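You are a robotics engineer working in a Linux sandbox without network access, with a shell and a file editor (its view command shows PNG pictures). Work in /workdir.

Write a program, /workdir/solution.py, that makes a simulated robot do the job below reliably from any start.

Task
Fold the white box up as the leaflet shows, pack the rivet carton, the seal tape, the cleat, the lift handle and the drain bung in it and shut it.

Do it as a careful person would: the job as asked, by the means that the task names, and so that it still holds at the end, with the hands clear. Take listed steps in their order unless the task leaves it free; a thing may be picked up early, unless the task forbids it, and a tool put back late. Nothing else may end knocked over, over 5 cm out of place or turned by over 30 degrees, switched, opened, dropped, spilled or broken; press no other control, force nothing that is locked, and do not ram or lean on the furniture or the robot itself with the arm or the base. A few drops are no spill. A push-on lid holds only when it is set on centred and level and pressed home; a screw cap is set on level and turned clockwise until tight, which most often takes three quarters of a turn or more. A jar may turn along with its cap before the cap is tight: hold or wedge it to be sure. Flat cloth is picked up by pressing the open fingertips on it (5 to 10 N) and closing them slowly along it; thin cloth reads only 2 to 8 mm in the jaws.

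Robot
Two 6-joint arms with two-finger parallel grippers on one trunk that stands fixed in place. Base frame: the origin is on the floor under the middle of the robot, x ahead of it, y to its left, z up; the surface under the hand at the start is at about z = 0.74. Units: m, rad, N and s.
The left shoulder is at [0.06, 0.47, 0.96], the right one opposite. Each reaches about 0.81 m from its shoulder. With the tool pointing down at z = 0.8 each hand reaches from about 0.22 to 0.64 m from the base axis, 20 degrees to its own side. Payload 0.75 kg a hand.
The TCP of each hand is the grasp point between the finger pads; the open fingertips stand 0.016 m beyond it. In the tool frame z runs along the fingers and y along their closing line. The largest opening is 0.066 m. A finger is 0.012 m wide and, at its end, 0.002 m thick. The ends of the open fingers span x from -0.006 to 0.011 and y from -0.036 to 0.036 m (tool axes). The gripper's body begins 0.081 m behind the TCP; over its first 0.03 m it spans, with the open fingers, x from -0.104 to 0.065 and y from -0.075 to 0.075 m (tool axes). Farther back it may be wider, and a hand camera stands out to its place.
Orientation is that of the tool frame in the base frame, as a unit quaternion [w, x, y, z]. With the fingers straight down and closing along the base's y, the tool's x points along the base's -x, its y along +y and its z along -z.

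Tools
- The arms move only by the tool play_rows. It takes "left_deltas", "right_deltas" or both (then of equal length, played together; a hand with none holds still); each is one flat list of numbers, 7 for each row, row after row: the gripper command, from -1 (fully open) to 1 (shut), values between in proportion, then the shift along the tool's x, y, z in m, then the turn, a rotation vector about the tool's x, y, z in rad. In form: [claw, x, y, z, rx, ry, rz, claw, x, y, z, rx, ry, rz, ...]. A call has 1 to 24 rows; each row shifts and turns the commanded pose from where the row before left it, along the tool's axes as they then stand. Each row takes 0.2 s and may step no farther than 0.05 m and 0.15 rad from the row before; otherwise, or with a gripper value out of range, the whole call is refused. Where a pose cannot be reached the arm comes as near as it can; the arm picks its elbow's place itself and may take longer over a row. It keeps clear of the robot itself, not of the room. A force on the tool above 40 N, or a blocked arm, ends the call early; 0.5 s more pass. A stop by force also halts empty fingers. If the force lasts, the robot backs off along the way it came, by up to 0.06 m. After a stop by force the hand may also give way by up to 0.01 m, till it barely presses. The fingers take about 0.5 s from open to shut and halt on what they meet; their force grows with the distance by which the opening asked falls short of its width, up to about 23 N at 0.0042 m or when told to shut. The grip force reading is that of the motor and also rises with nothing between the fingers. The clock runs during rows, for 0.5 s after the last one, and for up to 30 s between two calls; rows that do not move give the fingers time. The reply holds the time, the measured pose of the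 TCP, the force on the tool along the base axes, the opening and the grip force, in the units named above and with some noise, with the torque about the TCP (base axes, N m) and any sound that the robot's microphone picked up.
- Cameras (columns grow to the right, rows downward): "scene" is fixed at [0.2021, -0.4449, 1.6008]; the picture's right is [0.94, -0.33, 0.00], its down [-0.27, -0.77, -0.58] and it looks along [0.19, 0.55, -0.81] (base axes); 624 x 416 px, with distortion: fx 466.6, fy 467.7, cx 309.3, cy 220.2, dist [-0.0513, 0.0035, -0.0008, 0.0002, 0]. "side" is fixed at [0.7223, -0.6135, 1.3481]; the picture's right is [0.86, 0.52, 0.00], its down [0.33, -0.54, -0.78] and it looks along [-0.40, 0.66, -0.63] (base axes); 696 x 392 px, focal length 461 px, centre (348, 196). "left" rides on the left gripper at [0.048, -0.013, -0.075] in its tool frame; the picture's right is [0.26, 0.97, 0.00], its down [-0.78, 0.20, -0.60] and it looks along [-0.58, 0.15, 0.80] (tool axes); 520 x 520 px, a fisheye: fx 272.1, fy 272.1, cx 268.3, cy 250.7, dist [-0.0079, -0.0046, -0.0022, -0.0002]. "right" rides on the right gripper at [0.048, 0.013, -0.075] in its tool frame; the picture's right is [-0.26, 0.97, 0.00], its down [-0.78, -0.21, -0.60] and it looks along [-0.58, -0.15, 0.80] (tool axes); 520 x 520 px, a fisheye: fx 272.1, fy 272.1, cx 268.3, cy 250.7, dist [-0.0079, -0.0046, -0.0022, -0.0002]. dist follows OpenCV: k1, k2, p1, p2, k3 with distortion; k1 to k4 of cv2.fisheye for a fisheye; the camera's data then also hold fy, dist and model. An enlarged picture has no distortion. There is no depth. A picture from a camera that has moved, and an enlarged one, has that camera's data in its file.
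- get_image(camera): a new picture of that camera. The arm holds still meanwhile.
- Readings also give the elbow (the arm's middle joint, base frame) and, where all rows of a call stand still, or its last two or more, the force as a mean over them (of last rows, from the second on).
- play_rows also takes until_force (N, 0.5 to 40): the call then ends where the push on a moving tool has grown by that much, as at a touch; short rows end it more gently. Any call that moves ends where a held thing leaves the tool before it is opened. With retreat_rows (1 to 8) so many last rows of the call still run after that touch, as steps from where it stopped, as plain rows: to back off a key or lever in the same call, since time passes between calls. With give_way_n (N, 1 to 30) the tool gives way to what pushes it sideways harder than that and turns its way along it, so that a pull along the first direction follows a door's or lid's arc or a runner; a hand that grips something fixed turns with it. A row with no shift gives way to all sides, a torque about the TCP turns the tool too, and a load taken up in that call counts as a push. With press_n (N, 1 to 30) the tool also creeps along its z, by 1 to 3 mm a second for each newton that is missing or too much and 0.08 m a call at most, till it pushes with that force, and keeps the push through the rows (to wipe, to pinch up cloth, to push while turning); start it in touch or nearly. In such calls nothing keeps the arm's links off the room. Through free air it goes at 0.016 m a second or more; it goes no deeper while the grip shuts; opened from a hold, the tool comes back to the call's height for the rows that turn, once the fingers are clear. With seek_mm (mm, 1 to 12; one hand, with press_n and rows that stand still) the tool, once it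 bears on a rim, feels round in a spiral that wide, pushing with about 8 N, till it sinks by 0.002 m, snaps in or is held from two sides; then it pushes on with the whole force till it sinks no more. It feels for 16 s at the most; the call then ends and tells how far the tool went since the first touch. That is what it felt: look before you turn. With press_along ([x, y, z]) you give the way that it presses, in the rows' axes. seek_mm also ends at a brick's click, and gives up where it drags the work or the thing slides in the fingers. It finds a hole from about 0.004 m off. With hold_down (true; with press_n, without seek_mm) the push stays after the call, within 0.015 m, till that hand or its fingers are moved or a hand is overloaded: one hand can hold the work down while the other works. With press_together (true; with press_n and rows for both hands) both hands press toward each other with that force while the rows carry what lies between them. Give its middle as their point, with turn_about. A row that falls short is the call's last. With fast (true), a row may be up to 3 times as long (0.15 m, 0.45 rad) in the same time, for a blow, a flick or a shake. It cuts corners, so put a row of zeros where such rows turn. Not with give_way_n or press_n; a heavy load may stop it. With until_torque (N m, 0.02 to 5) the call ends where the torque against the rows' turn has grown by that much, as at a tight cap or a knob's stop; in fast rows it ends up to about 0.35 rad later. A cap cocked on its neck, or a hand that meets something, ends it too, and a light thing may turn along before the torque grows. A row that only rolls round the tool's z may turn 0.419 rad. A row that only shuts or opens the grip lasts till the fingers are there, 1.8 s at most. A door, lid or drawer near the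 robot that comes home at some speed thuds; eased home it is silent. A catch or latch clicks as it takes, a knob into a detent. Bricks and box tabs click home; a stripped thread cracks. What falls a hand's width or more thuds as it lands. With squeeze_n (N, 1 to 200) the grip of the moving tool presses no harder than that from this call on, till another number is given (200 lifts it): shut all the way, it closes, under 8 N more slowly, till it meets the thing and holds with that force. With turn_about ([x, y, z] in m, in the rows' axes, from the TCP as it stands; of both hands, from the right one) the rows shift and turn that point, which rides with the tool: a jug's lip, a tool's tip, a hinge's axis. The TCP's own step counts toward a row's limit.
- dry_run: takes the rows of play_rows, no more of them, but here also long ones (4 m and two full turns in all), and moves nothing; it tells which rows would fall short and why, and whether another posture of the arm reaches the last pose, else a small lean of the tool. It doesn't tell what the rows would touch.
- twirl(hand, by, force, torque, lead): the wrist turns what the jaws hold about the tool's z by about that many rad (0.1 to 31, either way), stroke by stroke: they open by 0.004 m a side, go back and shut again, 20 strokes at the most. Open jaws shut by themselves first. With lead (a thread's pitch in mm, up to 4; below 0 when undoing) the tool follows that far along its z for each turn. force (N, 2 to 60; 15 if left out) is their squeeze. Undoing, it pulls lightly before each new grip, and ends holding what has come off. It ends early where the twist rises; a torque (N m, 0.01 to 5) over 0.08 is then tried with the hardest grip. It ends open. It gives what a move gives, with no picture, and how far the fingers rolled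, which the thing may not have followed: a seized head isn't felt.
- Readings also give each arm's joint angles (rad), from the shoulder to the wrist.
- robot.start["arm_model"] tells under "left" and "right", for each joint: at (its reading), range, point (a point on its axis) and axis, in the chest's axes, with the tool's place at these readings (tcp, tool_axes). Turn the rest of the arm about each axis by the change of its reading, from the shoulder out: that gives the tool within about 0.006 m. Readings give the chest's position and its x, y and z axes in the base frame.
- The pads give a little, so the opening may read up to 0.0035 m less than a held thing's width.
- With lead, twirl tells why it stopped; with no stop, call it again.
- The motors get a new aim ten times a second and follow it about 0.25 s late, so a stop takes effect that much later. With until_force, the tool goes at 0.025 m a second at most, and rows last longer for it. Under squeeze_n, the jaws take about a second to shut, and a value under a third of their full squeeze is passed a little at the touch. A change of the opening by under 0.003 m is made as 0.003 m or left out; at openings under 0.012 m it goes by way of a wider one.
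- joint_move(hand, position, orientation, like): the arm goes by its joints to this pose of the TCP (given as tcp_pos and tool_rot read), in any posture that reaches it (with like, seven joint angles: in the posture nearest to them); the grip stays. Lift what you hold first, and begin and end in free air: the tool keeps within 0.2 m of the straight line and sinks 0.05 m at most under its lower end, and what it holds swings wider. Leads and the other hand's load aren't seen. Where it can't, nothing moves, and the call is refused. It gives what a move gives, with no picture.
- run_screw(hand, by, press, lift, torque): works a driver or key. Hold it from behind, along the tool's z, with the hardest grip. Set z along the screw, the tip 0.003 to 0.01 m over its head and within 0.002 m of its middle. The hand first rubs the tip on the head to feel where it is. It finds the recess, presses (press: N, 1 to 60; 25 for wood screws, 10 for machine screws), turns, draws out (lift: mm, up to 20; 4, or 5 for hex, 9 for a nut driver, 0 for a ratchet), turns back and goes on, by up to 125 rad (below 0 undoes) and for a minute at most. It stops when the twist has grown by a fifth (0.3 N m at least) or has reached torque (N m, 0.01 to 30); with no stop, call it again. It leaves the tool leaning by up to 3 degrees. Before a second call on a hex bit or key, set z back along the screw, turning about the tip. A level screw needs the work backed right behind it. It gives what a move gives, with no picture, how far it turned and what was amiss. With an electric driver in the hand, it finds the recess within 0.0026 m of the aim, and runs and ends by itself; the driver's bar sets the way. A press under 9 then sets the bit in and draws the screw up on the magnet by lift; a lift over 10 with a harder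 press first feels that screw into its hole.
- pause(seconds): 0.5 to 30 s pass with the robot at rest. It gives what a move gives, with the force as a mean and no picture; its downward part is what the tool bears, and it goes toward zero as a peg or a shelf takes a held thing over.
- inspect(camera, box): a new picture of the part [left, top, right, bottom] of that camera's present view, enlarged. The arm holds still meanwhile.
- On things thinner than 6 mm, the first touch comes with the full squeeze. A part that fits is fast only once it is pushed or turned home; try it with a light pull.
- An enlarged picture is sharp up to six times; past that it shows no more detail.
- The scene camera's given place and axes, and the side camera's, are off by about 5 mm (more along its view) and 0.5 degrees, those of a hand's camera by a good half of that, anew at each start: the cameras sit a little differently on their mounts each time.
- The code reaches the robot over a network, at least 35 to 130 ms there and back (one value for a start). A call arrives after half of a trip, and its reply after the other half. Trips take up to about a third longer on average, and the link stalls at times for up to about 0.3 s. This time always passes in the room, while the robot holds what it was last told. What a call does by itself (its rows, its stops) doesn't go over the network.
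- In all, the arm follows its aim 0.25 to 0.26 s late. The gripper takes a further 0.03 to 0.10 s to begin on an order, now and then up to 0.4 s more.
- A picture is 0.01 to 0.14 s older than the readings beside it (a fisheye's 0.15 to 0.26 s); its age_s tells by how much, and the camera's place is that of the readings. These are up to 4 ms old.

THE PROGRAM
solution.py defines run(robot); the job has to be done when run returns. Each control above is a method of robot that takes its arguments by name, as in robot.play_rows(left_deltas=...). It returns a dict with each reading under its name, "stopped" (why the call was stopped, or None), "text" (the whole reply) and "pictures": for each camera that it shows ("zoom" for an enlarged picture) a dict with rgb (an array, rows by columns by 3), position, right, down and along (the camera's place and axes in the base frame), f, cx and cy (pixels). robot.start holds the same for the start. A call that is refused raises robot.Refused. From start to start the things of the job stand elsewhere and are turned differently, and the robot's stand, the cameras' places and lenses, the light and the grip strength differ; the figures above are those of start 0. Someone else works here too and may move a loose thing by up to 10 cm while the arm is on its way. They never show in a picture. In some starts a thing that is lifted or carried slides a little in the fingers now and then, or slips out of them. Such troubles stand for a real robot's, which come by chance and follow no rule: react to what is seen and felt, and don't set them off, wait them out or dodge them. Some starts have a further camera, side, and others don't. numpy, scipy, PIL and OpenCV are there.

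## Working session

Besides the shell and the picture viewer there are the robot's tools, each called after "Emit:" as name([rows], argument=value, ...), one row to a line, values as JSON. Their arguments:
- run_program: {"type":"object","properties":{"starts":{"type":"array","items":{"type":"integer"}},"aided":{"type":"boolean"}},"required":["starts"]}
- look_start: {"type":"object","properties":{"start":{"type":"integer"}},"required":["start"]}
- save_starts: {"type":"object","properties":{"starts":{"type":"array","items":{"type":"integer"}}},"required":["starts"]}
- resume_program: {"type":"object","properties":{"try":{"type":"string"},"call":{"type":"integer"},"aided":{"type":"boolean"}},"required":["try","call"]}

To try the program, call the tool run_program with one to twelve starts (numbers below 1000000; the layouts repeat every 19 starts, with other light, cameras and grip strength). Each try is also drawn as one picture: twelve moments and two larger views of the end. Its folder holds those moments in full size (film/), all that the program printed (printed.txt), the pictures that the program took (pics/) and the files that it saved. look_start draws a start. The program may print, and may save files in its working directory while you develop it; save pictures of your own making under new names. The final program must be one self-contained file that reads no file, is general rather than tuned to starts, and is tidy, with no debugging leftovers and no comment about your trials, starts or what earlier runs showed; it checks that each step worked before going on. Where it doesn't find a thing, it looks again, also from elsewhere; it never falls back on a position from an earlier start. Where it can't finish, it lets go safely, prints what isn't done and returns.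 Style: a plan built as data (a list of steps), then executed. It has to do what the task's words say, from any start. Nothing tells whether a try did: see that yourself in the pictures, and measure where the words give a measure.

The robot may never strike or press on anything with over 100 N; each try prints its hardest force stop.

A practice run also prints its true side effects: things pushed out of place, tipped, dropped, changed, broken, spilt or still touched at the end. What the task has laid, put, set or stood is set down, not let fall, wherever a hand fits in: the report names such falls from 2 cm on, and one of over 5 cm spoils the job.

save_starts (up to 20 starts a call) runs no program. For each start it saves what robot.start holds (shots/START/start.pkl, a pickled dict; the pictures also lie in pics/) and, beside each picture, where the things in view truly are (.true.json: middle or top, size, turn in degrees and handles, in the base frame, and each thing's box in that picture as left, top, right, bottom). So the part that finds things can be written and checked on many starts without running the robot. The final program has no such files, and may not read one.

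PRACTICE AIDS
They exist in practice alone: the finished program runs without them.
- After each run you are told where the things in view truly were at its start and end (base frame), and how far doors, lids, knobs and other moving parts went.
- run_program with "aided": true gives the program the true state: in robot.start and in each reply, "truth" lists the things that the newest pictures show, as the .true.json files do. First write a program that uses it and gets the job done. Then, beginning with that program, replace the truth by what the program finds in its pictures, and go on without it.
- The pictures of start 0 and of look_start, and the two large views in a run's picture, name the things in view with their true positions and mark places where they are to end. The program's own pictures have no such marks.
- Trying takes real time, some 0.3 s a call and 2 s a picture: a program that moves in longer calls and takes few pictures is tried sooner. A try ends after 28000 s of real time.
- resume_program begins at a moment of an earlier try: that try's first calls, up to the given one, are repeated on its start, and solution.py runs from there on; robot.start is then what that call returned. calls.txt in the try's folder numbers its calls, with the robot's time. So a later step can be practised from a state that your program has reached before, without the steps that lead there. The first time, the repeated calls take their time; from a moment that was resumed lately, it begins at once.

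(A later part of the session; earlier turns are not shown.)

```bash
cd /workdir && cat /tmp/ends.py && python3 /tmp/ends.py 160
```

```text
import sys,glob,cv2,numpy as np
top,bot=[],[]
for d in sorted(glob.glob(f'/workdir/runs/{sys.argv[1]}_start*')):
    t=cv2.resize(cv2.imread(sorted(glob.glob(d+'/pics/*_right.png'))[-1])[0:330,90:420],(300,300)); cv2.putText(t,d.split('start')[1],(5,290),0,.8,(0,0,255),2)
    f=cv2.imread(sorted(glob.glob(d+'/pics/*_left.png'))[-1])[70:400,95:425]; top.append(t); bot.append(cv2.resize(f,(300,300)))
cv2.imwrite('/workdir/pics/a.png',np.vstack([np.hstack(top),np.hstack(bot)]))
```

View /workdir/pics/a.png

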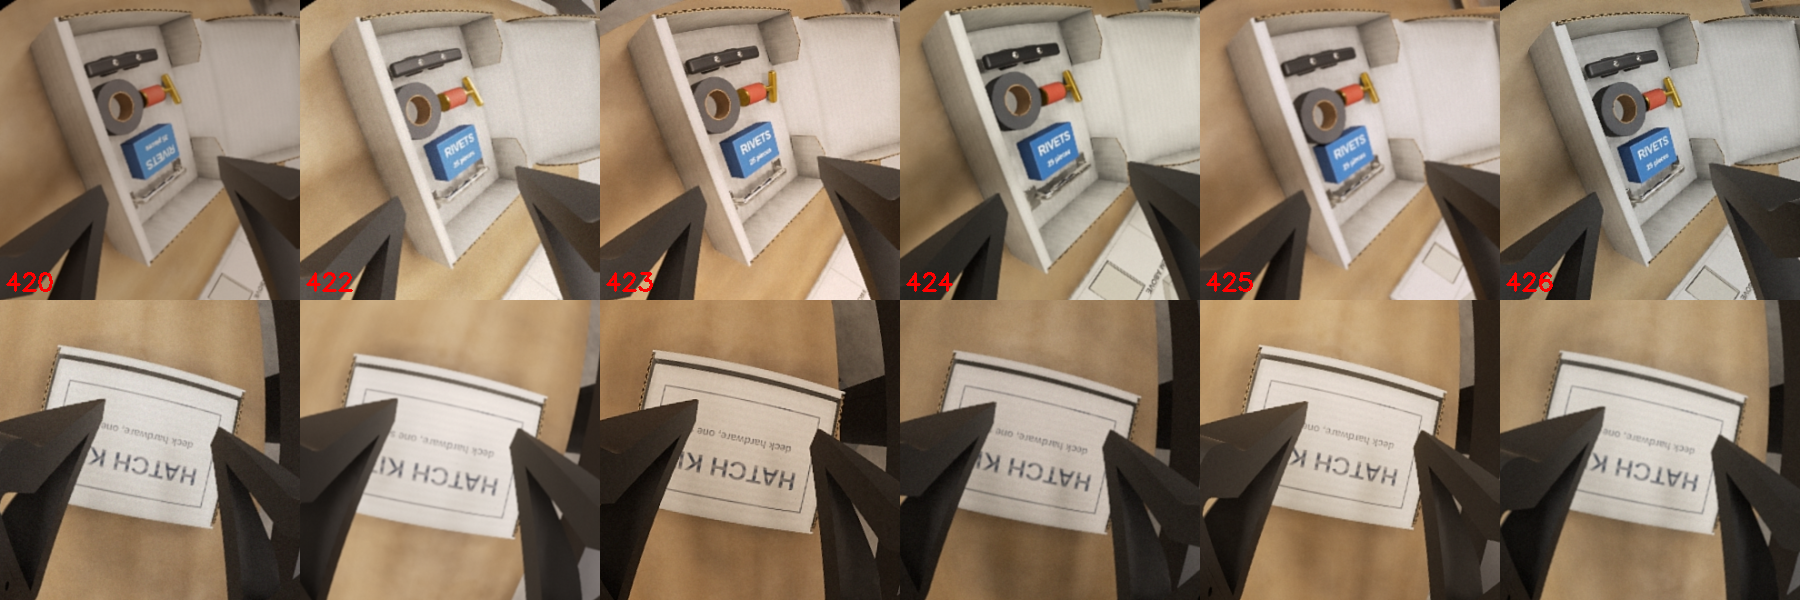

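Emit:
run_program(starts=[428,429,430,431,432,465])

```text
start 428: the program ran to its end; ended at 985 s after 555 calls; force stops 0; side effects: none; picture: runs/161_start428/film.png
truly, at the start (base frame, m): white box middle [0.361, 0.203, 0.741], turned 33.0 degrees; rivet carton middle [0.633, -0.126, 0.75], turned 114.0 degrees; white box inside top [0.36, 0.205, 0.743], turned 33.0 degrees; seal tape middle [0.407, -0.085, 0.749], turned -85.0 degrees; cleat middle [0.513, -0.008, 0.749], turned 67.0 degrees; lift handle middle [0.262, -0.1, 0.75], turned -104.0 degrees; drain bung middle [0.391, -0.158, 0.75], turned -30.0 degrees; white box back wall middle [0.306, 0.288, 0.741], turned to -0.0 degrees (shut 90.0, open 0.0); white box front wall middle [0.416, 0.118, 0.741], turned to -0.0 degrees (shut 90.0, open 0.0); white box right side middle [0.467, 0.271, 0.741], turned to 0.0 degrees (shut 90.0, open 0.0); white box left side middle [0.255, 0.135, 0.741], turned to 0.0 degrees (shut 90.0, open 0.0); white box wall top middle [0.431, 0.095, 0.741], turned to -0.0 degrees (shut 90.0, open 0.0); white box right back ear middle [0.412, 0.356, 0.741], turned to 0.0 degrees (shut 90.0, open 0.0); white box left back ear middle [0.2, 0.22, 0.741], turned to 0.0 degrees (shut 90.0, open 0.0); white box right front ear middle [0.522, 0.185, 0.741], turned to -0.0 degrees (shut 90.0, open 0.0); white box inner wall middle [0.445, 0.071, 0.741], turned to -0.0 degrees (shut 90.0, open 0.0)
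truly, at the end (base frame, m): white box middle [0.332, 0.085, 0.741], turned 0.0 degrees; white box inside top [0.332, 0.087, 0.743], turned 0.0 degrees; seal tape middle [0.31, 0.061, 0.752], turned 36.0 degrees; lamp rocker middle [0.37, -0.386, 0.759], turned -94.0 degrees; lamp rocker middle [0.37, -0.442, 0.759], turned -88.0 degrees; lamp rocker middle [0.37, -0.33, 0.759], turned -87.0 degrees; horn rocker middle [0.37, -0.498, 0.759], turned -92.0 degrees; power outlet barrel middle [0.455, -0.42, 0.76], turned -90.0 degrees; voltmeter middle [0.455, -0.345, 0.754], turned -86.0 degrees; main switch grip middle [0.455, -0.488, 0.756], turned -96.0 degrees; cube relay middle [0.53, -0.421, 0.758], turned -93.0 degrees; cube relay middle [0.53, -0.355, 0.758], turned -85.0 degrees; white box left back ear middle [0.258, 0.159, 0.766], turned to 89.4 degrees (shut 90.0, open 0.0); white box back wall middle [0.333, 0.163, 0.766], turned to 87.5 degrees (shut 90.0, open 0.0); white box right back ear middle [0.407, 0.158, 0.766], turned to 89.4 degrees (shut 90.0, open 0.0); white box lid middle [0.332, 0.092, 0.788], turned to 94.3 degrees (shut 90.0, open 0.0)
truly, parts that move: white box back wall turns from 90 (shut) to 0 (open) degrees: -0 at the start, -1.1 to 90.5 on the way, 87.5 at the end; white box front wall turns from 90 (shut) to 0 (open) degrees: -0 at the start, -2.4 to 90.7 on the way, 89.4 at the end; white box right side turns from 90 (shut) to 0 (open) degrees: 0 at the start, 0 to 152.5 on the way, 89.8 at the end; white box left side turns from 90 (shut) to 0 (open) degrees: 0 at the start, 0 to 147.9 on the way, 89.7 at the end; white box wall top turns from 90 (shut) to 0 (open) degrees: -0 at the start, -0.1 to 97.4 on the way, 89.6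 at the end; white box right back ear turns from 90 (shut) to 0 (open) degrees: 0 at the start, -42.6 to 153.9 on the way, 89.4 at the end; white box left back ear turns from 90 (shut) to 0 (open) degrees: 0 at the start, -27.1 to 153.6 on the way, 89.4 at the end; white box right front ear turns from 90 (shut) to 0 (open) degrees: -0 at the start, -42.2 to 153.3 on the way, 89.6 at the end
Done: find the blank and the things
Done: fold the far side up
Done: fold the near side up
Done: fold the near back ear in
Done: fold the far back ear in
Done: fold the far front ear in
Done: fold the near front ear in
Done: raise the front wall
Done: roll the inner wall over
Done: press the tabs home
Done: lift the lid off the table
Done: fold the far wing
Done: crease the far wing
Done: fold the near wing
Done: crease the near wing
Done: fold the flap
Done: bring the tray near the things
Done: pack the rivet carton
Done: pack the seal tape
Done: pack the cleat
Done: pack the lift handle
Done: pack the drain bung
Done: shut the lid
Done: take the hands away

start 429: the program ran to its end; ended at 1352 s after 759 calls; force stops 3, the hardest at 46 N; side effects: none; picture: runs/161_start429/film.png
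truly, at the start (base frame, m): white box middle [0.436, 0.242, 0.741], turned 36.0 degrees; rivet carton middle [0.559, 0.044, 0.75], turned -89.0 degrees; white box inside top [0.435, 0.244, 0.743], turned 36.0 degrees; seal tape middle [0.622, -0.07, 0.749], turned -14.0 degrees; cleat middle [0.489, -0.026, 0.749], turned 74.0 degrees; lift handle middle [0.269, 0.053, 0.75], turned -88.0 degrees; drain bung middle [0.295, -0.041, 0.75], turned -7.0 degrees; lamp rocker middle [0.37, -0.23, 0.759], turned -87.0 degrees; white box left side middle [0.334, 0.168, 0.741], turned to 0.0 degrees (shut 90.0, open 0.0); white box left back ear middle [0.275, 0.249, 0.741], turned to 0.0 degrees (shut 90.0, open 0.0); white box back wall middle [0.376, 0.324, 0.741], turned to -0.0 degrees (shut 90.0, open 0.0); white box left front ear middle [0.395, 0.085, 0.741], turned to -0.0 degrees (shut 90.0, open 0.0); lamp rocker middle [0.37, -0.286, 0.759], turned -94.0 degrees; white box front wall middle [0.496, 0.161, 0.741], turned to -0.0 degrees (shut 90.0, open 0.0); voltmeter middle [0.455, -0.245, 0.754], turned -86.0 degrees; white box wall top middle [0.512, 0.138, 0.741], turned to -0.0 degrees (shut 90.0, open 0.0)
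truly, at the end (base frame, m): white box middle [0.367, 0.234, 0.741], turned 0.0 degrees; rivet carton middle [0.397, 0.23, 0.753], turned 91.0 degrees; white box inside top [0.367, 0.236, 0.743], turned 0.0 degrees; seal tape middle [0.347, 0.212, 0.752], turned 22.0 degrees; cleat middle [0.299, 0.239, 0.752], turned 91.0 degrees; lift handle middle [0.431, 0.234, 0.753], turned -89.0 degrees; drain bung middle [0.344, 0.264, 0.753], turned 91.0 degrees; horn rocker middle [0.37, -0.398, 0.759], turned -92.0 degrees; lamp rocker middle [0.37, -0.342, 0.759], turned -88.0 degrees; white box left back ear middle [0.292, 0.307, 0.766], turned to 89.4 degrees (shut 90.0, open 0.0); lamp rocker middle [0.37, -0.286, 0.759], turned -94.0 degrees; white box back wall middle [0.366, 0.312, 0.766], turned to 87.5 degrees (shut 90.0, open 0.0); main switch grip middle [0.455, -0.388, 0.756], turned -96.0 degrees; white box lid middle [0.367, 0.241, 0.789], turned to 93.9 degrees (shut 90.0, open 0.0); white box left lid wing middle [0.27, 0.238, 0.77], turned to 91.6 degrees (shut 90.0, open 0.0); lamp rocker middle [0.37, -0.23, 0.759], turned -87.0 degrees
truly, parts that move: white box left side turns from 90 (shut) to 0 (open) degrees: 0 at the start, 0 to 151.1 on the way, 89.3 at the end; white box left back ear turns from 90 (shut) to 0 (open) degrees: 0 at the start, -37.6 to 154.6 on the way, 89.4 at the end; white box back wall turns from 90 (shut) to 0 (open) degrees: -0 at the start, -1 to 90.5 on the way, 87.5 at the end; white box left front ear turns from 90 (shut) to 0 (open) degrees: -0 at the start, -37.2 to 153.5 on the way, 89.6 at the end; white box front wall turns from 90 (shut) to 0 (open) degrees: -0 at the start, -1.8 to 90.6 on the way, 89.4 at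 the end; white box wall top turns from 90 (shut) to 0 (open) degrees: -0 at the start, -0.2 to 97.4 on the way, 90.1 at the end; white box lid flap turns from 90 (shut) to 0 (open) degrees: 0 at the start, -9 to 117.2 on the way, 85.8 at the end; white box lid turns from 90 (shut) to 0 (open) degrees: 0 at the start, -5.2 to 93.9 on the way, 93.9 at the end
Done: find the blank and the things
Done: fold the far side up (attempt 2)
Done: fold the near side up (attempt 4)
Done: fold the near back ear in
Done: fold the far back ear in
Done: fold the far front ear in
Done: fold the near front ear in
Done: raise the front wall
Done: roll the inner wall over
Done: press the tabs home
Done: lift the lid off the table
Done: fold the far wing
Done: crease the far wing
Done: fold the near wing
Done: crease the near wing
Done: fold the flap
Done: bring the tray near the things
Done: pack the rivet carton
Done: pack the seal tape
Done: pack the cleat
Done: pack the lift handle
Done: pack the drain bung
Done: shut the lid
Done: take the hands away

start 430: the program ran to its end; ended at 930 s after 525 calls; force stops 0; side effects: none; picture: runs/161_start430/film.png
truly, at the start (base frame, m): white box middle [0.414, 0.212, 0.741], turned 1.0 degrees; rivet carton middle [0.304, -0.219, 0.75], turned -29.0 degrees; white box inside top [0.414, 0.214, 0.743], turned 1.0 degrees; seal tape middle [0.539, -0.081, 0.749], turned -146.0 degrees; cleat middle [0.554, -0.271, 0.749], turned 38.0 degrees; lift handle middle [0.353, -0.049, 0.75], turned 119.0 degrees; drain bung middle [0.443, -0.11, 0.75], turned -19.0 degrees; white box left front ear middle [0.29, 0.107, 0.741], turned to -0.0 degrees (shut 90.0, open 0.0); white box left side middle [0.288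, 0.21, 0.741], turned to 0.0 degrees (shut 90.0, open 0.0); white box front wall middle [0.416, 0.111, 0.741], turned to -0.0 degrees (shut 90.0, open 0.0); white box wall top middle [0.417, 0.083, 0.741], turned to -0.0 degrees (shut 90.0, open 0.0); white box inner wall middle [0.418, 0.056, 0.741], turned to -0.0 degrees (shut 90.0, open 0.0); white box left back ear middle [0.286, 0.311, 0.741], turned to 0.0 degrees (shut 90.0, open 0.0); lamp rocker middle [0.37, -0.33, 0.759], turned -87.0 degrees; white box back wall middle [0.412, 0.314, 0.741], turned to -0.0 degrees (shut 90.0, open 0.0); white box right front ear middle [0.542, 0.113, 0.741], turned to -0.0 degrees (shut 90.0, open 0.0)
truly, at the end (base frame, m): white box middle [0.345, 0.096, 0.741], turned -11.0 degrees; rivet carton middle [0.373, 0.093, 0.753], turned -99.0 degrees; white box inside top [0.345, 0.098, 0.743], turned -11.0 degrees; seal tape middle [0.316, 0.075, 0.752], turned -138.0 degrees; lift handle middle [0.412, 0.085, 0.753], turned -101.0 degrees; drain bung middle [0.327, 0.131, 0.753], turned 80.0 degrees; lamp rocker middle [0.37, -0.386, 0.759], turned -94.0 degrees; lamp rocker middle [0.37, -0.442, 0.759], turned -88.0 degrees; lamp rocker middle [0.37, -0.33, 0.759], turned -87.0 degrees; horn rocker middle [0.37, -0.498, 0.759], turned -92.0 degrees; power outlet barrel middle [0.455, -0.42, 0.76], turned -90.0 degrees; voltmeter middle [0.455, -0.345, 0.754], turned -86.0 degrees; main switch grip middle [0.455, -0.488, 0.756], turned -96.0 degrees; white box left back ear middle [0.286, 0.182, 0.766], turned to 89.4 degrees (shut 90.0, open 0.0); cube relay middle [0.53, -0.421, 0.758], turned -93.0 degrees; cube relay middle [0.53, -0.355, 0.758], turned -85.0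 degrees
truly, parts that move: white box left front ear turns from 90 (shut) to 0 (open) degrees: -0 at the start, -27.1 to 154.3 on the way, 89.6 at the end; white box left side turns from 90 (shut) to 0 (open) degrees: 0 at the start, 0 to 148 on the way, 89.1 at the end; white box front wall turns from 90 (shut) to 0 (open) degrees: -0 at the start, -0.6 to 91.1 on the way, 89.4 at the end; white box wall top turns from 90 (shut) to 0 (open) degrees: -0 at the start, -0.1 to 97.4 on the way, 88.5 at the end; white box inner wall turns from 90 (shut) to 0 (open) degrees: -0 at the start, -0 to 110.6 on the way, 90.6 at the end; white box left back ear turns from 90 (shut) to 0 (open) degrees: 0 at the start, -27.4 to 154.8 on the way, 89.4 at the end; white box back wall turns from 90 (shut) to 0 (open) degrees: -0 at the start, -1 to 90.5 on the way, 87.5 at the end; white box right front ear turns from 90 (shut) to 0 (open) degrees: -0 at the start, -24.6 to 153.5 on the way, 89.6 at the end
Done: find the blank and the things
Done: fold the far side up
Done: fold the near side up
Done: fold the near back ear in
Done: fold the far back ear in
Done: fold the far front ear in
Done: fold the near front ear in
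Done: raise the front wall
Done: roll the inner wall over
Done: press the tabs home
Done: lift the lid off the table
Done: fold the far wing
Done: crease the far wing
Done: fold the near wing
Done: crease the near wing
Done: fold the flap
Done: bring the tray near the things
Done: pack the rivet carton
Done: pack the seal tape
Done: pack the cleat
Done: pack the lift handle
Done: pack the drain bung
Done: shut the lid
Done: take the hands away

start 431: the program ran to its end; ended at 931 s after 527 calls; force stops 0; side effects: none; picture: runs/161_start431/film.png
truly, at the start (base frame, m): white box middle [0.35, 0.149, 0.741], turned -11.0 degrees; rivet carton middle [0.335, -0.312, 0.75], turned -141.0 degrees; white box inside top [0.35, 0.15, 0.743], turned -11.0 degrees; seal tape middle [0.479, -0.23, 0.749], turned 99.0 degrees; cleat middle [0.541, -0.03, 0.749], turned -68.0 degrees; lift handle middle [0.427, -0.1, 0.75], turned 81.0 degrees; drain bung middle [0.326, -0.186, 0.75], turned -30.0 degrees; white box front wall middle [0.331, 0.049, 0.741], turned to -0.0 degrees (shut 90.0, open 0.0); white box wall top middle [0.326, 0.022, 0.741], turned to -0.0 degrees (shut 90.0, open 0.0); white box inner wall middle [0.321, -0.005, 0.741], turned to -0.0 degrees (shut 90.0, open 0.0); lamp rocker middle [0.32, -0.38, 0.759], turned -87.0 degrees; white box right front ear middle [0.454, 0.025, 0.741], turned to -0.0 degrees (shut 90.0, open 0.0); white box right side middle [0.474, 0.125, 0.741], turned to 0.0 degrees (shut 90.0, open 0.0); white box left front ear middle [0.207, 0.072, 0.741], turned to -0.0 degrees (shut 90.0, open 0.0); voltmeter middle [0.405, -0.395, 0.754], turned -86.0 degrees; white box left side middle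 [0.226, 0.172, 0.741], turned to 0.0 degrees (shut 90.0, open 0.0)
truly, at the end (base frame, m): white box middle [0.338, 0.071, 0.741], turned -3.0 degrees; rivet carton middle [0.368, 0.072, 0.753], turned 87.0 degrees; white box inside top [0.338, 0.073, 0.743], turned -3.0 degrees; seal tape middle [0.318, 0.053, 0.752], turned -81.0 degrees; cleat middle [0.274, 0.075, 0.752], turned -94.0 degrees; lift handle middle [0.404, 0.067, 0.753], turned 86.0 degrees; drain bung middle [0.318, 0.106, 0.753], turned 88.0 degrees; lamp rocker middle [0.32, -0.38, 0.759], turned -87.0 degrees; lamp rocker middle [0.32, -0.436, 0.759], turned -94.0 degrees; lamp rocker middle [0.32, -0.492, 0.759], turned -88.0 degrees; voltmeter middle [0.405, -0.395, 0.754], turned -86.0 degrees; power outlet barrel middle [0.405, -0.47, 0.76], turned -90.0 degrees; horn rocker middle [0.32, -0.548, 0.759], turned -92.0 degrees; main switch grip middle [0.405, -0.538, 0.756], turned -96.0 degrees; cube relay middle [0.48, -0.405, 0.758], turned -85.0 degrees; cube relay middle [0.48, -0.471, 0.758], turned -93.0 degrees
truly, parts that move: white box front wall turns from 90 (shut) to 0 (open) degrees: -0 at the start, -1.9 to 90.8 on the way, 89.4 at the end; white box wall top turns from 90 (shut) to 0 (open) degrees: -0 at the start, -0.1 to 97.3 on the way, 88.1 at the end; white box inner wall turns from 90 (shut) to 0 (open) degrees: -0 at the start, -0 to 111.4 on the way, 91 at the end; white box right front ear turns from 90 (shut) to 0 (open) degrees: -0 at the start, -27.9 to 154.1 on the way, 89.6 at the end; white box right side turns from 90 (shut) to 0 (open) degrees: 0 at the start, -0.1 to 148.4 on the way, 89.8 at the end; white box left front ear turns from 90 (shut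) to 0 (open) degrees: -0 at the start, -27.8 to 154.3 on the way, 89.6 at the end; white box left side turns from 90 (shut) to 0 (open) degrees: 0 at the start, 0 to 148.4 on the way, 89.7 at the end; white box left lid wing turns from 90 (shut) to 0 (open) degrees: 0 at the start, 0 to 164.4 on the way, 93.1 at the end
Done: find the blank and the things
Done: fold the far side up
Done: fold the near side up
Done: fold the near back ear in
Done: fold the far back ear in
Done: fold the far front ear in
Done: fold the near front ear in
Done: raise the front wall
Done: roll the inner wall over
Done: press the tabs home
Done: lift the lid off the table
Done: fold the far wing
Done: crease the far wing
Done: fold the near wing
Done: crease the near wing
Done: fold the flap
Done: bring the tray near the things
Done: pack the rivet carton
Done: pack the seal tape
Done: pack the cleat
Done: pack the lift handle
Done: pack the drain bung
Done: shut the lid
Done: take the hands away

start 432: the program ran to its end; ended at 949 s after 503 calls; force stops 0; side effects: none; picture: runs/161_start432/film.png
truly, at the start (base frame, m): white box middle [0.423, 0.274, 0.741], turned -19.0 degrees; rivet carton middle [0.64, 0.089, 0.75], turned 65.0 degrees; white box inside top [0.423, 0.276, 0.743], turned -19.0 degrees; seal tape middle [0.5, 0.009, 0.749], turned 42.0 degrees; cleat middle [0.401, -0.061, 0.749], turned -170.0 degrees; lift handle middle [0.431, -0.177, 0.75], turned 175.0 degrees; drain bung middle [0.538, -0.121, 0.75], turned -26.0 degrees; white box back wall middle [0.455, 0.37, 0.741], turned to -0.0 degrees (shut 90.0, open 0.0); white box front wall middle [0.391, 0.178, 0.741], turned to -0.0 degrees (shut 90.0, open 0.0); white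 box right side middle [0.542, 0.234, 0.741], turned to 0.0 degrees (shut 90.0, open 0.0); white box wall top middle [0.382, 0.152, 0.741], turned to -0.0 degrees (shut 90.0, open 0.0); white box left side middle [0.303, 0.315, 0.741], turned to 0.0 degrees (shut 90.0, open 0.0); white box right back ear middle [0.574, 0.33, 0.741], turned to 0.0 degrees (shut 90.0, open 0.0); white box right front ear middle [0.51, 0.137, 0.741], turned to -0.0 degrees (shut 90.0, open 0.0); white box inner wall middle [0.373, 0.126, 0.741], turned to -0.0 degrees (shut 90.0, open 0.0); white box left back ear middle [0.336, 0.41, 0.741], turned to 0.0 degrees (shut 90.0, open 0.0)
truly, at the end (base frame, m): white box middle [0.345, 0.096, 0.741], turned -12.0 degrees; rivet carton middle [0.374, 0.096, 0.753], turned 79.0 degrees; white box inside top [0.346, 0.098, 0.743], turned -12.0 degrees; seal tape middle [0.316, 0.077, 0.752], turned 153.0 degrees; cleat middle [0.281, 0.106, 0.752], turned 77.0 degrees; lift handle middle [0.409, 0.079, 0.753], turned 78.0 degrees; drain bung middle [0.331, 0.126, 0.753], turned 78.0 degrees; horn rocker middle [0.42, -0.398, 0.759], turned -92.0 degrees; lamp rocker middle [0.42, -0.342, 0.759], turned -88.0 degrees; lamp rocker middle [0.42, -0.286, 0.759], turned -94.0 degrees; lamp rocker middle [0.42, -0.23, 0.759], turned -87.0 degrees; main switch grip middle [0.505, -0.388, 0.756], turned -96.0 degrees; power outlet barrel middle [0.505, -0.32, 0.76], turned -90.0 degrees; white box left back ear middle [0.288, 0.183, 0.766], turned to 89.4 degrees (shut 90.0, open 0.0); white box back wall middle [0.361, 0.172, 0.766], turned to 87.5 degrees (shut 90.0, open 0.0); voltmeter middle [0.505, -0.245, 0.754], turned -86.0 degrees
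truly, parts that move: white box back wall turns from 90 (shut) to 0 (open) degrees: -0 at the start, -1.5 to 90.5 on the way, 87.5 at the end; white box front wall turns from 90 (shut) to 0 (open) degrees: -0 at the start, -1.6 to 90.5 on the way, 89.4 at the end; white box right side turns from 90 (shut) to 0 (open) degrees: 0 at the start, 0 to 146.1 on the way, 89.8 at the end; white box wall top turns from 90 (shut) to 0 (open) degrees: -0 at the start, -0.1 to 97.5 on the way, 90.9 at the end; white box left side turns from 90 (shut) to 0 (open) degrees: 0 at the start, 0 to 150.7 on the way, 89.7 at the end; white box right back ear turns from 90 (shut) to 0 (open) degrees: 0 at the start, -22.5 to 154.2 on the way, 89.4 at the end; white box right front ear turns from 90 (shut) to 0 (open) degrees: -0 at the start, -22.2 to 155.9 on the way, 89.6 at the end; white box inner wall turns from 90 (shut) to 0 (open) degrees: -0 at the start, -0 to 110.2 on the way, 88.3 at the end
Done: find the blank and the things
Done: fold the far side up
Done: fold the near side up
Done: fold the near back ear in
Done: fold the far back ear in
Done: fold the far front ear in
Done: fold the near front ear in
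Done: raise the front wall
Done: roll the inner wall over
Done: press the tabs home
Done: lift the lid off the table
Done: fold the far wing
Done: crease the far wing
Done: fold the near wing
Done: crease the near wing
Done: fold the flap
Done: bring the tray near the things
Done: pack the rivet carton
Done: pack the seal tape
Done: pack the cleat
Done: pack the lift handle
Done: pack the drain bung
Done: shut the lid
Done: take the hands away

start 465: the program ran to its end; ended at 1077 s after 627 calls; force stops 0; side effects: none; picture: runs/161_start465/film.png
truly, at the start (base frame, m): white box middle [0.275, 0.279, 0.741], turned -27.0 degrees; rivet carton middle [0.364, -0.12, 0.75], turned 20.0 degrees; white box inside top [0.276, 0.28, 0.743], turned -27.0 degrees; seal tape middle [0.525, -0.033, 0.749], turned 166.0 degrees; cleat middle [0.623, 0.073, 0.749], turned -3.0 degrees; lift handle middle [0.476, 0.068, 0.75], turned 15.0 degrees; drain bung middle [0.353, 0.027, 0.75], turned 4.0 degrees; lamp rocker middle [0.32, -0.18, 0.759], turned -87.0 degrees; voltmeter middle [0.405, -0.195, 0.754], turned -86.0 degrees; lamp rocker middle [0.32, -0.236, 0.759], turned -94.0 degrees; white box right side middle [0.388, 0.222, 0.741], turned to 0.0 degrees (shut 90.0, open 0.0); cube relay middle [0.48, -0.205, 0.758], turned -85.0 degrees; white box right back ear middle [0.433, 0.312, 0.741], turned to 0.0 degrees (shut 90.0, open 0.0); power outlet barrel middle [0.405, -0.27, 0.76], turned -90.0 degrees; white box back wall middle [0.321, 0.369, 0.741], turned to -0.0 degrees (shut 90.0, open 0.0); white box right front ear middle [0.342, 0.13, 0.741], turned to -0.0 degrees (shut 90.0, open 0.0)
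truly, at the end (base frame, m): white box middle [0.301, 0.206, 0.741], turned -6.0 degrees; rivet carton middle [0.332, 0.203, 0.753], turned -96.0 degrees; white box inside top [0.301, 0.207, 0.743], turned -6.0 degrees; seal tape middle [0.278, 0.18, 0.752], turned -117.0 degrees; cleat middle [0.235, 0.215, 0.752], turned 86.0 degrees; lift handle middle [0.367, 0.202, 0.753], turned 85.0 degrees; drain bung middle [0.281, 0.237, 0.753], turned 84.0 degrees; horn rocker middle [0.32, -0.348, 0.759], turned -92.0 degrees; lamp rocker middle [0.32, -0.292, 0.759], turned -88.0 degrees; main switch grip middle [0.405, -0.338, 0.756], turned -96.0 degrees; white box left back ear middle [0.235, 0.287, 0.766], turned to 89.4 degrees (shut 90.0, open 0.0); white box back wall middle [0.31, 0.283, 0.766], turned to 87.6 degrees (shut 90.0, open 0.0); lamp rocker middle [0.32, -0.236, 0.759], turned -94.0 degrees; power outlet barrel middle [0.405, -0.27, 0.76], turned -90.0 degrees; white box lid middle [0.302, 0.213, 0.788], turned to 94.6 degrees (shut 90.0, open 0.0); white box right back ear middle [0.383, 0.271, 0.766], turned to 89.4 degrees (shut 90.0, open 0.0)
truly, parts that move: white box right side turns from 90 (shut) to 0 (open) degrees: 0 at the start, 0 to 146.7 on the way, 89.6 at the end; white box right back ear turns from 90 (shut) to 0 (open) degrees: 0 at the start, -24.1 to 153 on the way, 89.4 at the end; white box back wall turns from 90 (shut) to 0 (open) degrees: -0 at the start, -1 to 90.5 on the way, 87.6 at the end; white box right front ear turns from 90 (shut) to 0 (open) degrees: -0 at the start, -23.8 to 153.5 on the way, 89.6 at the end; white box left back ear turns from 90 (shut) to 0 (open) degrees: 0 at the start, -40.3 to 153.6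 on the way, 89.4 at the end; white box left lid wing turns from 90 (shut) to 0 (open) degrees: 0 at the start, -0.2 to 164.8 on the way, 93.8 at the end; white box lid turns from 90 (shut) to 0 (open) degrees: 0 at the start, -7.3 to 94.6 on the way, 94.6 at the end; white box right lid wing turns from 90 (shut) to 0 (open) degrees: 0 at the start, 0 to 166.3 on the way, 95.1 at the end
Done: find the blank and the things
Done: fold the far side up
Done: fold the near side up
Done: fold the near back ear in
Done: fold the far back ear in
Done: fold the far front ear in
Done: fold the near front ear in
Done: raise the front wall
Done: roll the inner wall over
Done: press the tabs home
Done: lift the lid off the table
Done: fold the far wing
Done: crease the far wing
Done: fold the near wing
Done: crease the near wing
Done: fold the flap
Done: bring the tray near the things
Done: pack the rivet carton
Done: pack the seal tape
Done: pack the cleat
Done: pack the lift handle
Done: pack the drain bung
Done: shut the lid
Done: take the hands away
```

```bash
cd /workdir && python3 /tmp/ends.py 161; grep -n -i "stop" runs/161_start429/calls.txt | head -20; head -5 runs/161_start429/calls.txt | cut -c1-300; ls runs/161_start429; ls runs/161_start429/pics | head -80
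```

```text
1 2.2 s play_rows
2 2.3 s get_image
3 2.5 s get_image
4 4.9 s play_rows
5 5.0 s get_image
calls.txt
film
film.png
pics
printed.txt
solution.py
000_left.json
000_left.png
000_right.json
000_right.png
000_scene.json
000_scene.png
000_side.json
000_side.png
002_scene.json
002_scene.png
003_side.json
003_side.png
005_left.json
005_left.png
008_left.json
008_left.png
010_left.json
010_left.png
013_left.json
013_left.png
016_left.json
016_left.png
019_left.json
019_left.png
021_left.json
021_left.png
024_left.json
024_left.png
028_right.json
028_right.png
030_right.json
030_right.png
033_right.json
033_right.png
035_right.json
035_right.png
039_right.json
039_right.png
041_right.json
041_right.png
045_right.json
045_right.png
048_right.json
048_right.png
050_right.json
050_right.png
072_left.json
072_left.png
074_right.json
074_right.png
075_zoom.json
075_zoom.png
076_right.json
076_right.png
077_left.json
077_left.png
078_zoom.json
078_zoom.png
089_zoom.json
089_zoom.png
090_right.json
090_right.png
091_left.json
091_left.png
092_zoom.json
092_zoom.png
104_zoom.json
104_zoom.png
105_right.json
105_right.png
106_left.json
106_left.png
107_zoom.json
107_zoom.png
116_zoom.json
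116_zoom.png
117_right.json
117_right.png
118_left.json
118_left.png
```

View /workdir/pics/a.png

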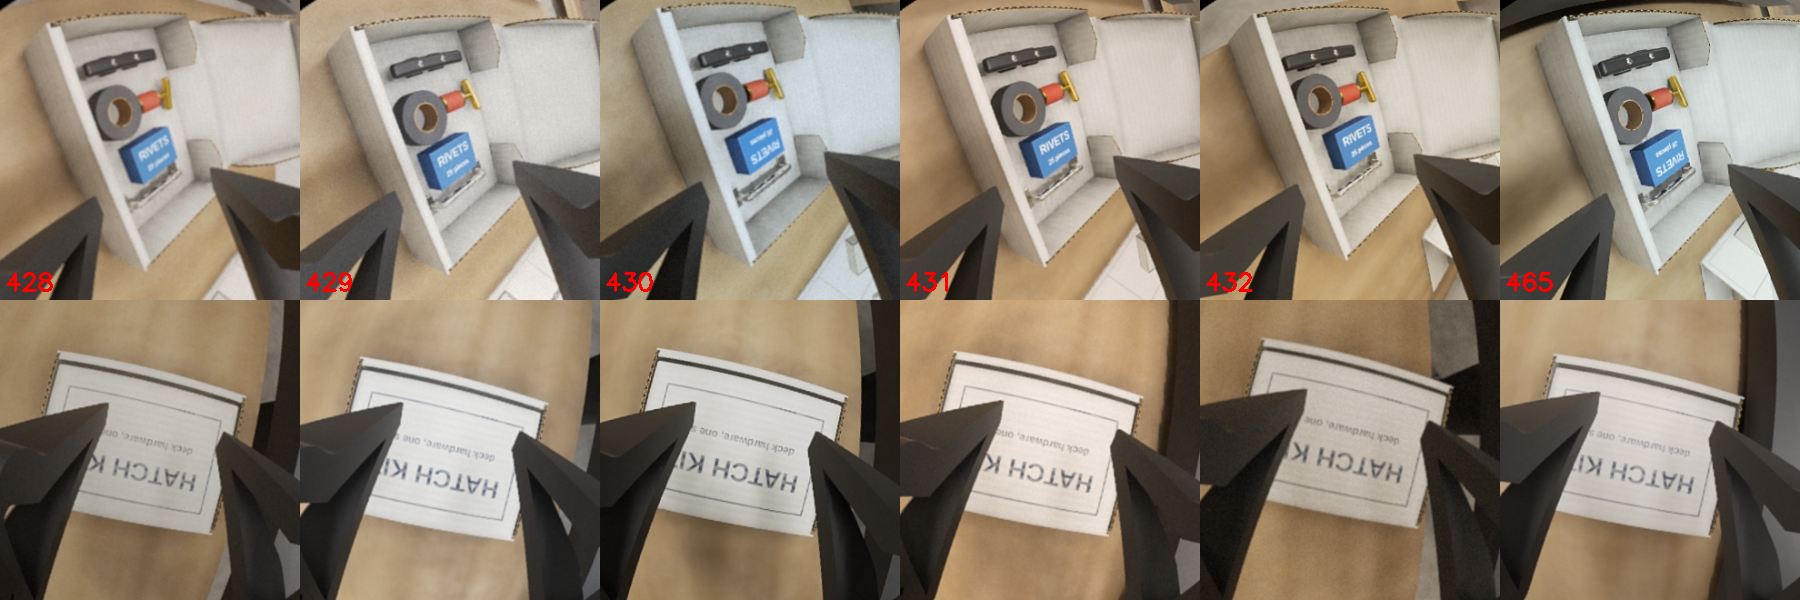

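```bash
cd /workdir && cat /tmp/ur.py; grep -n "def raise_side" -A75 dev/job.py; grep -n "def side_pins" -B2 -A25 dev/*.py | head -80
```

```text
exec(open('/workdir/dev/vt.py').read())
import json,os
def unaided(run):
    d=f'/workdir/runs/{run}/pics'; start=pickle.load(open(f'/workdir/shots/{run.split("start")[1]}/start.pkl','rb'))
    rig=Rig(types.SimpleNamespace(start=start)); nominal=dict(rig.cal.mount)
    def view(n):
        f=glob.glob(f'{d}/{n:03d}_*.png')[0]; name=f.split('_')[-1][:-4]; pic=json.load(open(f[:-3]+'json')); pic['rgb']=cv2.imread(f)[:,:,::-1].copy()
        if name=='zoom': name=min((k for k in rig.lenses if k not in HANDS),key=lambda k:np.linalg.norm(rig.lenses[k].t[:3,3]-pic['position']))
        q=ik(name,Camera(pic).t@inv(nominal[name])) if name in HANDS else None
        return rig.place(View(pic,name,q))
    cache=f'/tmp/cal_{run}.pkl'
    if os.path.exists(cache): rig.cal.x,rig.cal.mount=pickle.load(open(cache,'rb')); return rig,view
    fs=sorted(glob.glob(d+'/*.png'))[len(rig.lenses):]; ns=[int(os.path.basename(f)[:3]) for f in itertools.takewhile(lambda f:'zoom' not in f,fs)]
    V=[view(n) for n in ns]; fixed=[v for v in V if v.name not in HANDS]; own=[v for v in V if v.name in HANDS]
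    rough=find_blank(fixed+[View(start['pictures']['left'],'left')],[0.4,0.1],0.3,np.radians(np.arange(-180,180,5)))[1]
    for h in HANDS: rig.cal.mount[h]=find_mount([v for v in own if v.name==h],rig.cal.mount[h])
    box,used=rig.cal.add(fixed+own,rough); print(box.t[:2,3],np.degrees(box.yaw),len(used))
    pickle.dump((rig.cal.x,rig.cal.mount),open(cache,'wb')); return rig,view
def tray(x,y,yaw,**a):
    b=Box(x,y,np.radians(yaw)); b.lock(); b['near']=90
    for k,v in a.items(): b[k.replace('_',' ')]=v
    return b
def surveyed(run):
    rig,view=unaided(run); d=f'/workdir/runs/{run}/pics'
    fs=sorted(glob.glob(d+'/*.png'))[len(rig.lenses):]; ns=[int(os.path.basename(f)[:3]) for f in itertools.takewhile(lambda f:'zoom' not in f,fs)]
    V=[view(n) for n in ns]; own=[v for v in V if v.name in HANDS]; fixed=[v for v in V if v.name not in HANDS]
    box=find_blank(fixed+own[:2],[0.4,0.1],0.3,np.radians(np.arange(-180,180,5)))[1]; locate(box,[view(n) for n in ns],0.012,{})
    j=object.__new__(Job); j.rig,j.box,j.taken_at,j.attempt=rig,box,{},0; j.things={e[0]:Thing(*e) for e in THINGS}
    oh=Overhead(own); j.note_things(oh); rig.ground.survey(oh,box,j.loose_things()); return j,view
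284:    def raise_side(self, s):
285-        """Push the side over, well past upright, so that it springs back to upright."""
286-        rig, name, start = self.rig, SIDES[s], min(self.box[SIDES[s]], 80)
287-        self.make_room(lambda box: [side_hands(box, s)], rising=name)
288-        self.go("left", side_push(self.box, s, start, 12), 0.04)
289-        self.hold(rig.roomiest(side_pins(self.box), 0)["right"])
290-        rig.move(speed=0.07, left=[side_push(self.box, s, start, 12)]
291-                 + [side_push(self.box, s, a) for a in np.linspace(start, 155, 10)])
292-        for angle in range(159, 176, 4):
293-            u, _, z = self.local("left")
294-            if np.degrees(np.arctan2(z - 3.3, abs(u) - 68.5)) < 147:
295-                rig.move(rest=2, left=side_push(self.box, s, angle))
296-        rig.wait(2)
297-        show("over", "left"), peek()
298-        rig.move(speed=0.08, left=[side_push(self.box, s, a, 4) for a in (125, 105, 86)] + [side_push(self.box, s, 70, 10)])
299-        self.box[name] = 87
300-        self.lift("left", by=0.07)
301-        self.watch("left", loose={name: (10, 120), ear_name(s, -1): (-50, 10), ear_name(s, 1): (-50, 10)})
302-        require(self.box[name] > 80, "the side does not stay up")
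303-
304-    def fold_ear(self, s, end):
305-        rig, name = self.rig, ear_name(s, end)
306-
307-        def hands(box):
308-            path = ear_turn(box, s, end, np.linspace(box[name], 155, 10))
309-            return rig.roomiest({"left": [path[0].but(gap=0.036)] + path, "right": goal} for goal in front_pins(box))
310-
311-        if self.box[name] < 75:
312-            self.make_room(lambda box: [hands(box)])
313-            self.hold(hands(self.box)["right"])
314-            opened, *path = hands(self.box)["left"]
315-            self.go("left", opened, 0.035)
316-            self.take("left", path[0], 0.036)
317-            rig.move(speed=0.07, rest=12, left=path)
318-            rig.move(speed=0.07, left=ear_turn(self.box, s, end, (140, 120, 105, 90)))
319-            self.box[name] = 88
320-            self.let_go("left", 0.025, 0.07)
321-            self.watch("left", loose={name: (-30, 120)})
322-        require(self.box[name] > 70, "the ear does not stay in")
323-
324-    def raise_front(self):
325-        """Lift the box by a side, get a finger under the front wall, press the floor down and push the wall up."""
326-        rig = self.rig
327-        if self.box["front"] < 40:
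328-            self.make_room(lambda box: [{"left": side_grip(box, 1), "right": wall_lift(box, 25, 64, -17)},
329-                                        {"left": floor_pin(box), "right": [wall_lift(box, a) for a in (25, 60, 100)]}])
330-            side = side_grip(self.box, 1)
331-            self.park("right")
332-            self.go("left", backed(side, 0.05, 0.034))
333-            self.take("left", side, 0.034)
334-            self.go("right", wall_lift(self.box, 25, 64, -17))
335-            rig.move(left=side.but(UP * 0.06))
336-            rig.move(right=[wall_lift(self.box, 25, 30, -17), wall_lift(self.box, 25)])
337-            rig.move(left=side.but(UP * 0.02))
338-            self.let_go("left", 0.03, 0.05)
339-            self.press(left=floor_pin(self.box))
340-            self.box = self.box.copy({"front": 16, "top": 8, "inner": 6})
341-            self.watch("left", shift=0.03, loose={"front": (0, 40)})
342-            require(self.box["front"] > 8, "the finger is not under the front wall")
343-            rig.move(speed=0.06, rest=18, right=[wall_lift(self.box, a) for a in range(30, 101, 10)])
344-            rig.move(right=[wall_lift(self.box, a) for a in range(90, 20, -15)] + [wall_lift(self.box, 25, 50, 15)])
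345-            self.box = self.box.copy({"front": 52, "top": 0, "inner": 0})
346-            self.lift("left", by=0.08)
347-            self.watch("left", loose={"front": (0, 90)})
348-        require(self.box["front"] > 38, "the front wall does not stay up")
349-
350-    def roll_front(self):
351-        """Lead the inner wall over the top and pinch the double wall shut."""
352-        rig = self.rig
353-        if self.box["front"] < 80:
354-            self.make_room(lambda box: [{"left": floor_pin(box), "right": roll_path(box)[:1] + roll_path(box)[1::5]},
355-                                        {"right": [wall_pinch(box, 5, 15, 30), wall_pinch(box, -12, 35, 36)]}])
356-            self.press(left=floor_pin(self.box))
357-            self.go("right", roll_path(self.box)[0])
358-            self.watch("left")
359-            rig.move(speed=0.05, right=roll_path(self.box))
dev/moves.py-109-
dev/moves.py-110-
dev/moves.py:111:def side_pins(box):
dev/moves.py-112-    """How the right hand holds the blank while a side is pushed over, and a way that takes less reach."""
dev/moves.py-113-    return [{"right": front_pins(box)[0]}, {"right": pin(box, -10, -117, 44, 76, 16)}]
dev/moves.py-114-
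dev/moves.py-115-
dev/moves.py-116-def side_hands(box, s):
dev/moves.py-117-    """Where the hands go while a side is pushed over."""
dev/moves.py-118-    return {"left": [side_push(box, s, 19, 10), side_push(box, s, 150)]} | side_pins(box)[0]
dev/moves.py-119-
dev/moves.py-120-
dev/moves.py-121-def wall_pinch(box, tilt, aside, gap):
dev/moves.py-122-    """The jaws slantwise over the double wall, so that shutting them lifts the inner wall's foot."""
dev/moves.py-123-    z = rx(np.radians(tilt)) @ lean(aside, 0)
dev/moves.py-124-    return at(box, (-3, -70 + 0.3 * min(tilt, 0), 7 + 0.1 * aside + 0.2 * abs(tilt)), z, 180, gap)
dev/moves.py-125-
dev/moves.py-126-
dev/moves.py-127-def pitched(box, degrees):
dev/moves.py-128-    """The box tipped up on its front edge."""
dev/moves.py-129-    other, edge, turn = box.copy(), np.array([0, -0.078, 0]), rx(np.radians(degrees) - np.arcsin(box.t[2, 1]))
dev/moves.py-130-    other.t = box.t @ pose(edge - turn @ edge, turn)
dev/moves.py-131-    return other
dev/moves.py-132-
dev/moves.py-133-
dev/moves.py-134-def wall_grip(box, aside=28, gap=0):
dev/moves.py-135-    """The jaws across the double front wall."""
dev/moves.py-136-    return Goal(box.t[:3] @ [-0.01, -0.073, 0.02, 1], box.t[:3, :3] @ aim(lean(aside, 0), x=level(180)), gap / 1000)
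--
dev/x1.py-17-UNTIL, TRIES = 3, 5
dev/x1.py-18-_sp = side_pins
dev/x1.py:19:def side_pins(box): return _sp(box)[1:] if where().endswith('raise_side') and 'side_hands' not in [f.name for f in traceback.extract_stack()] else _sp(box)
```

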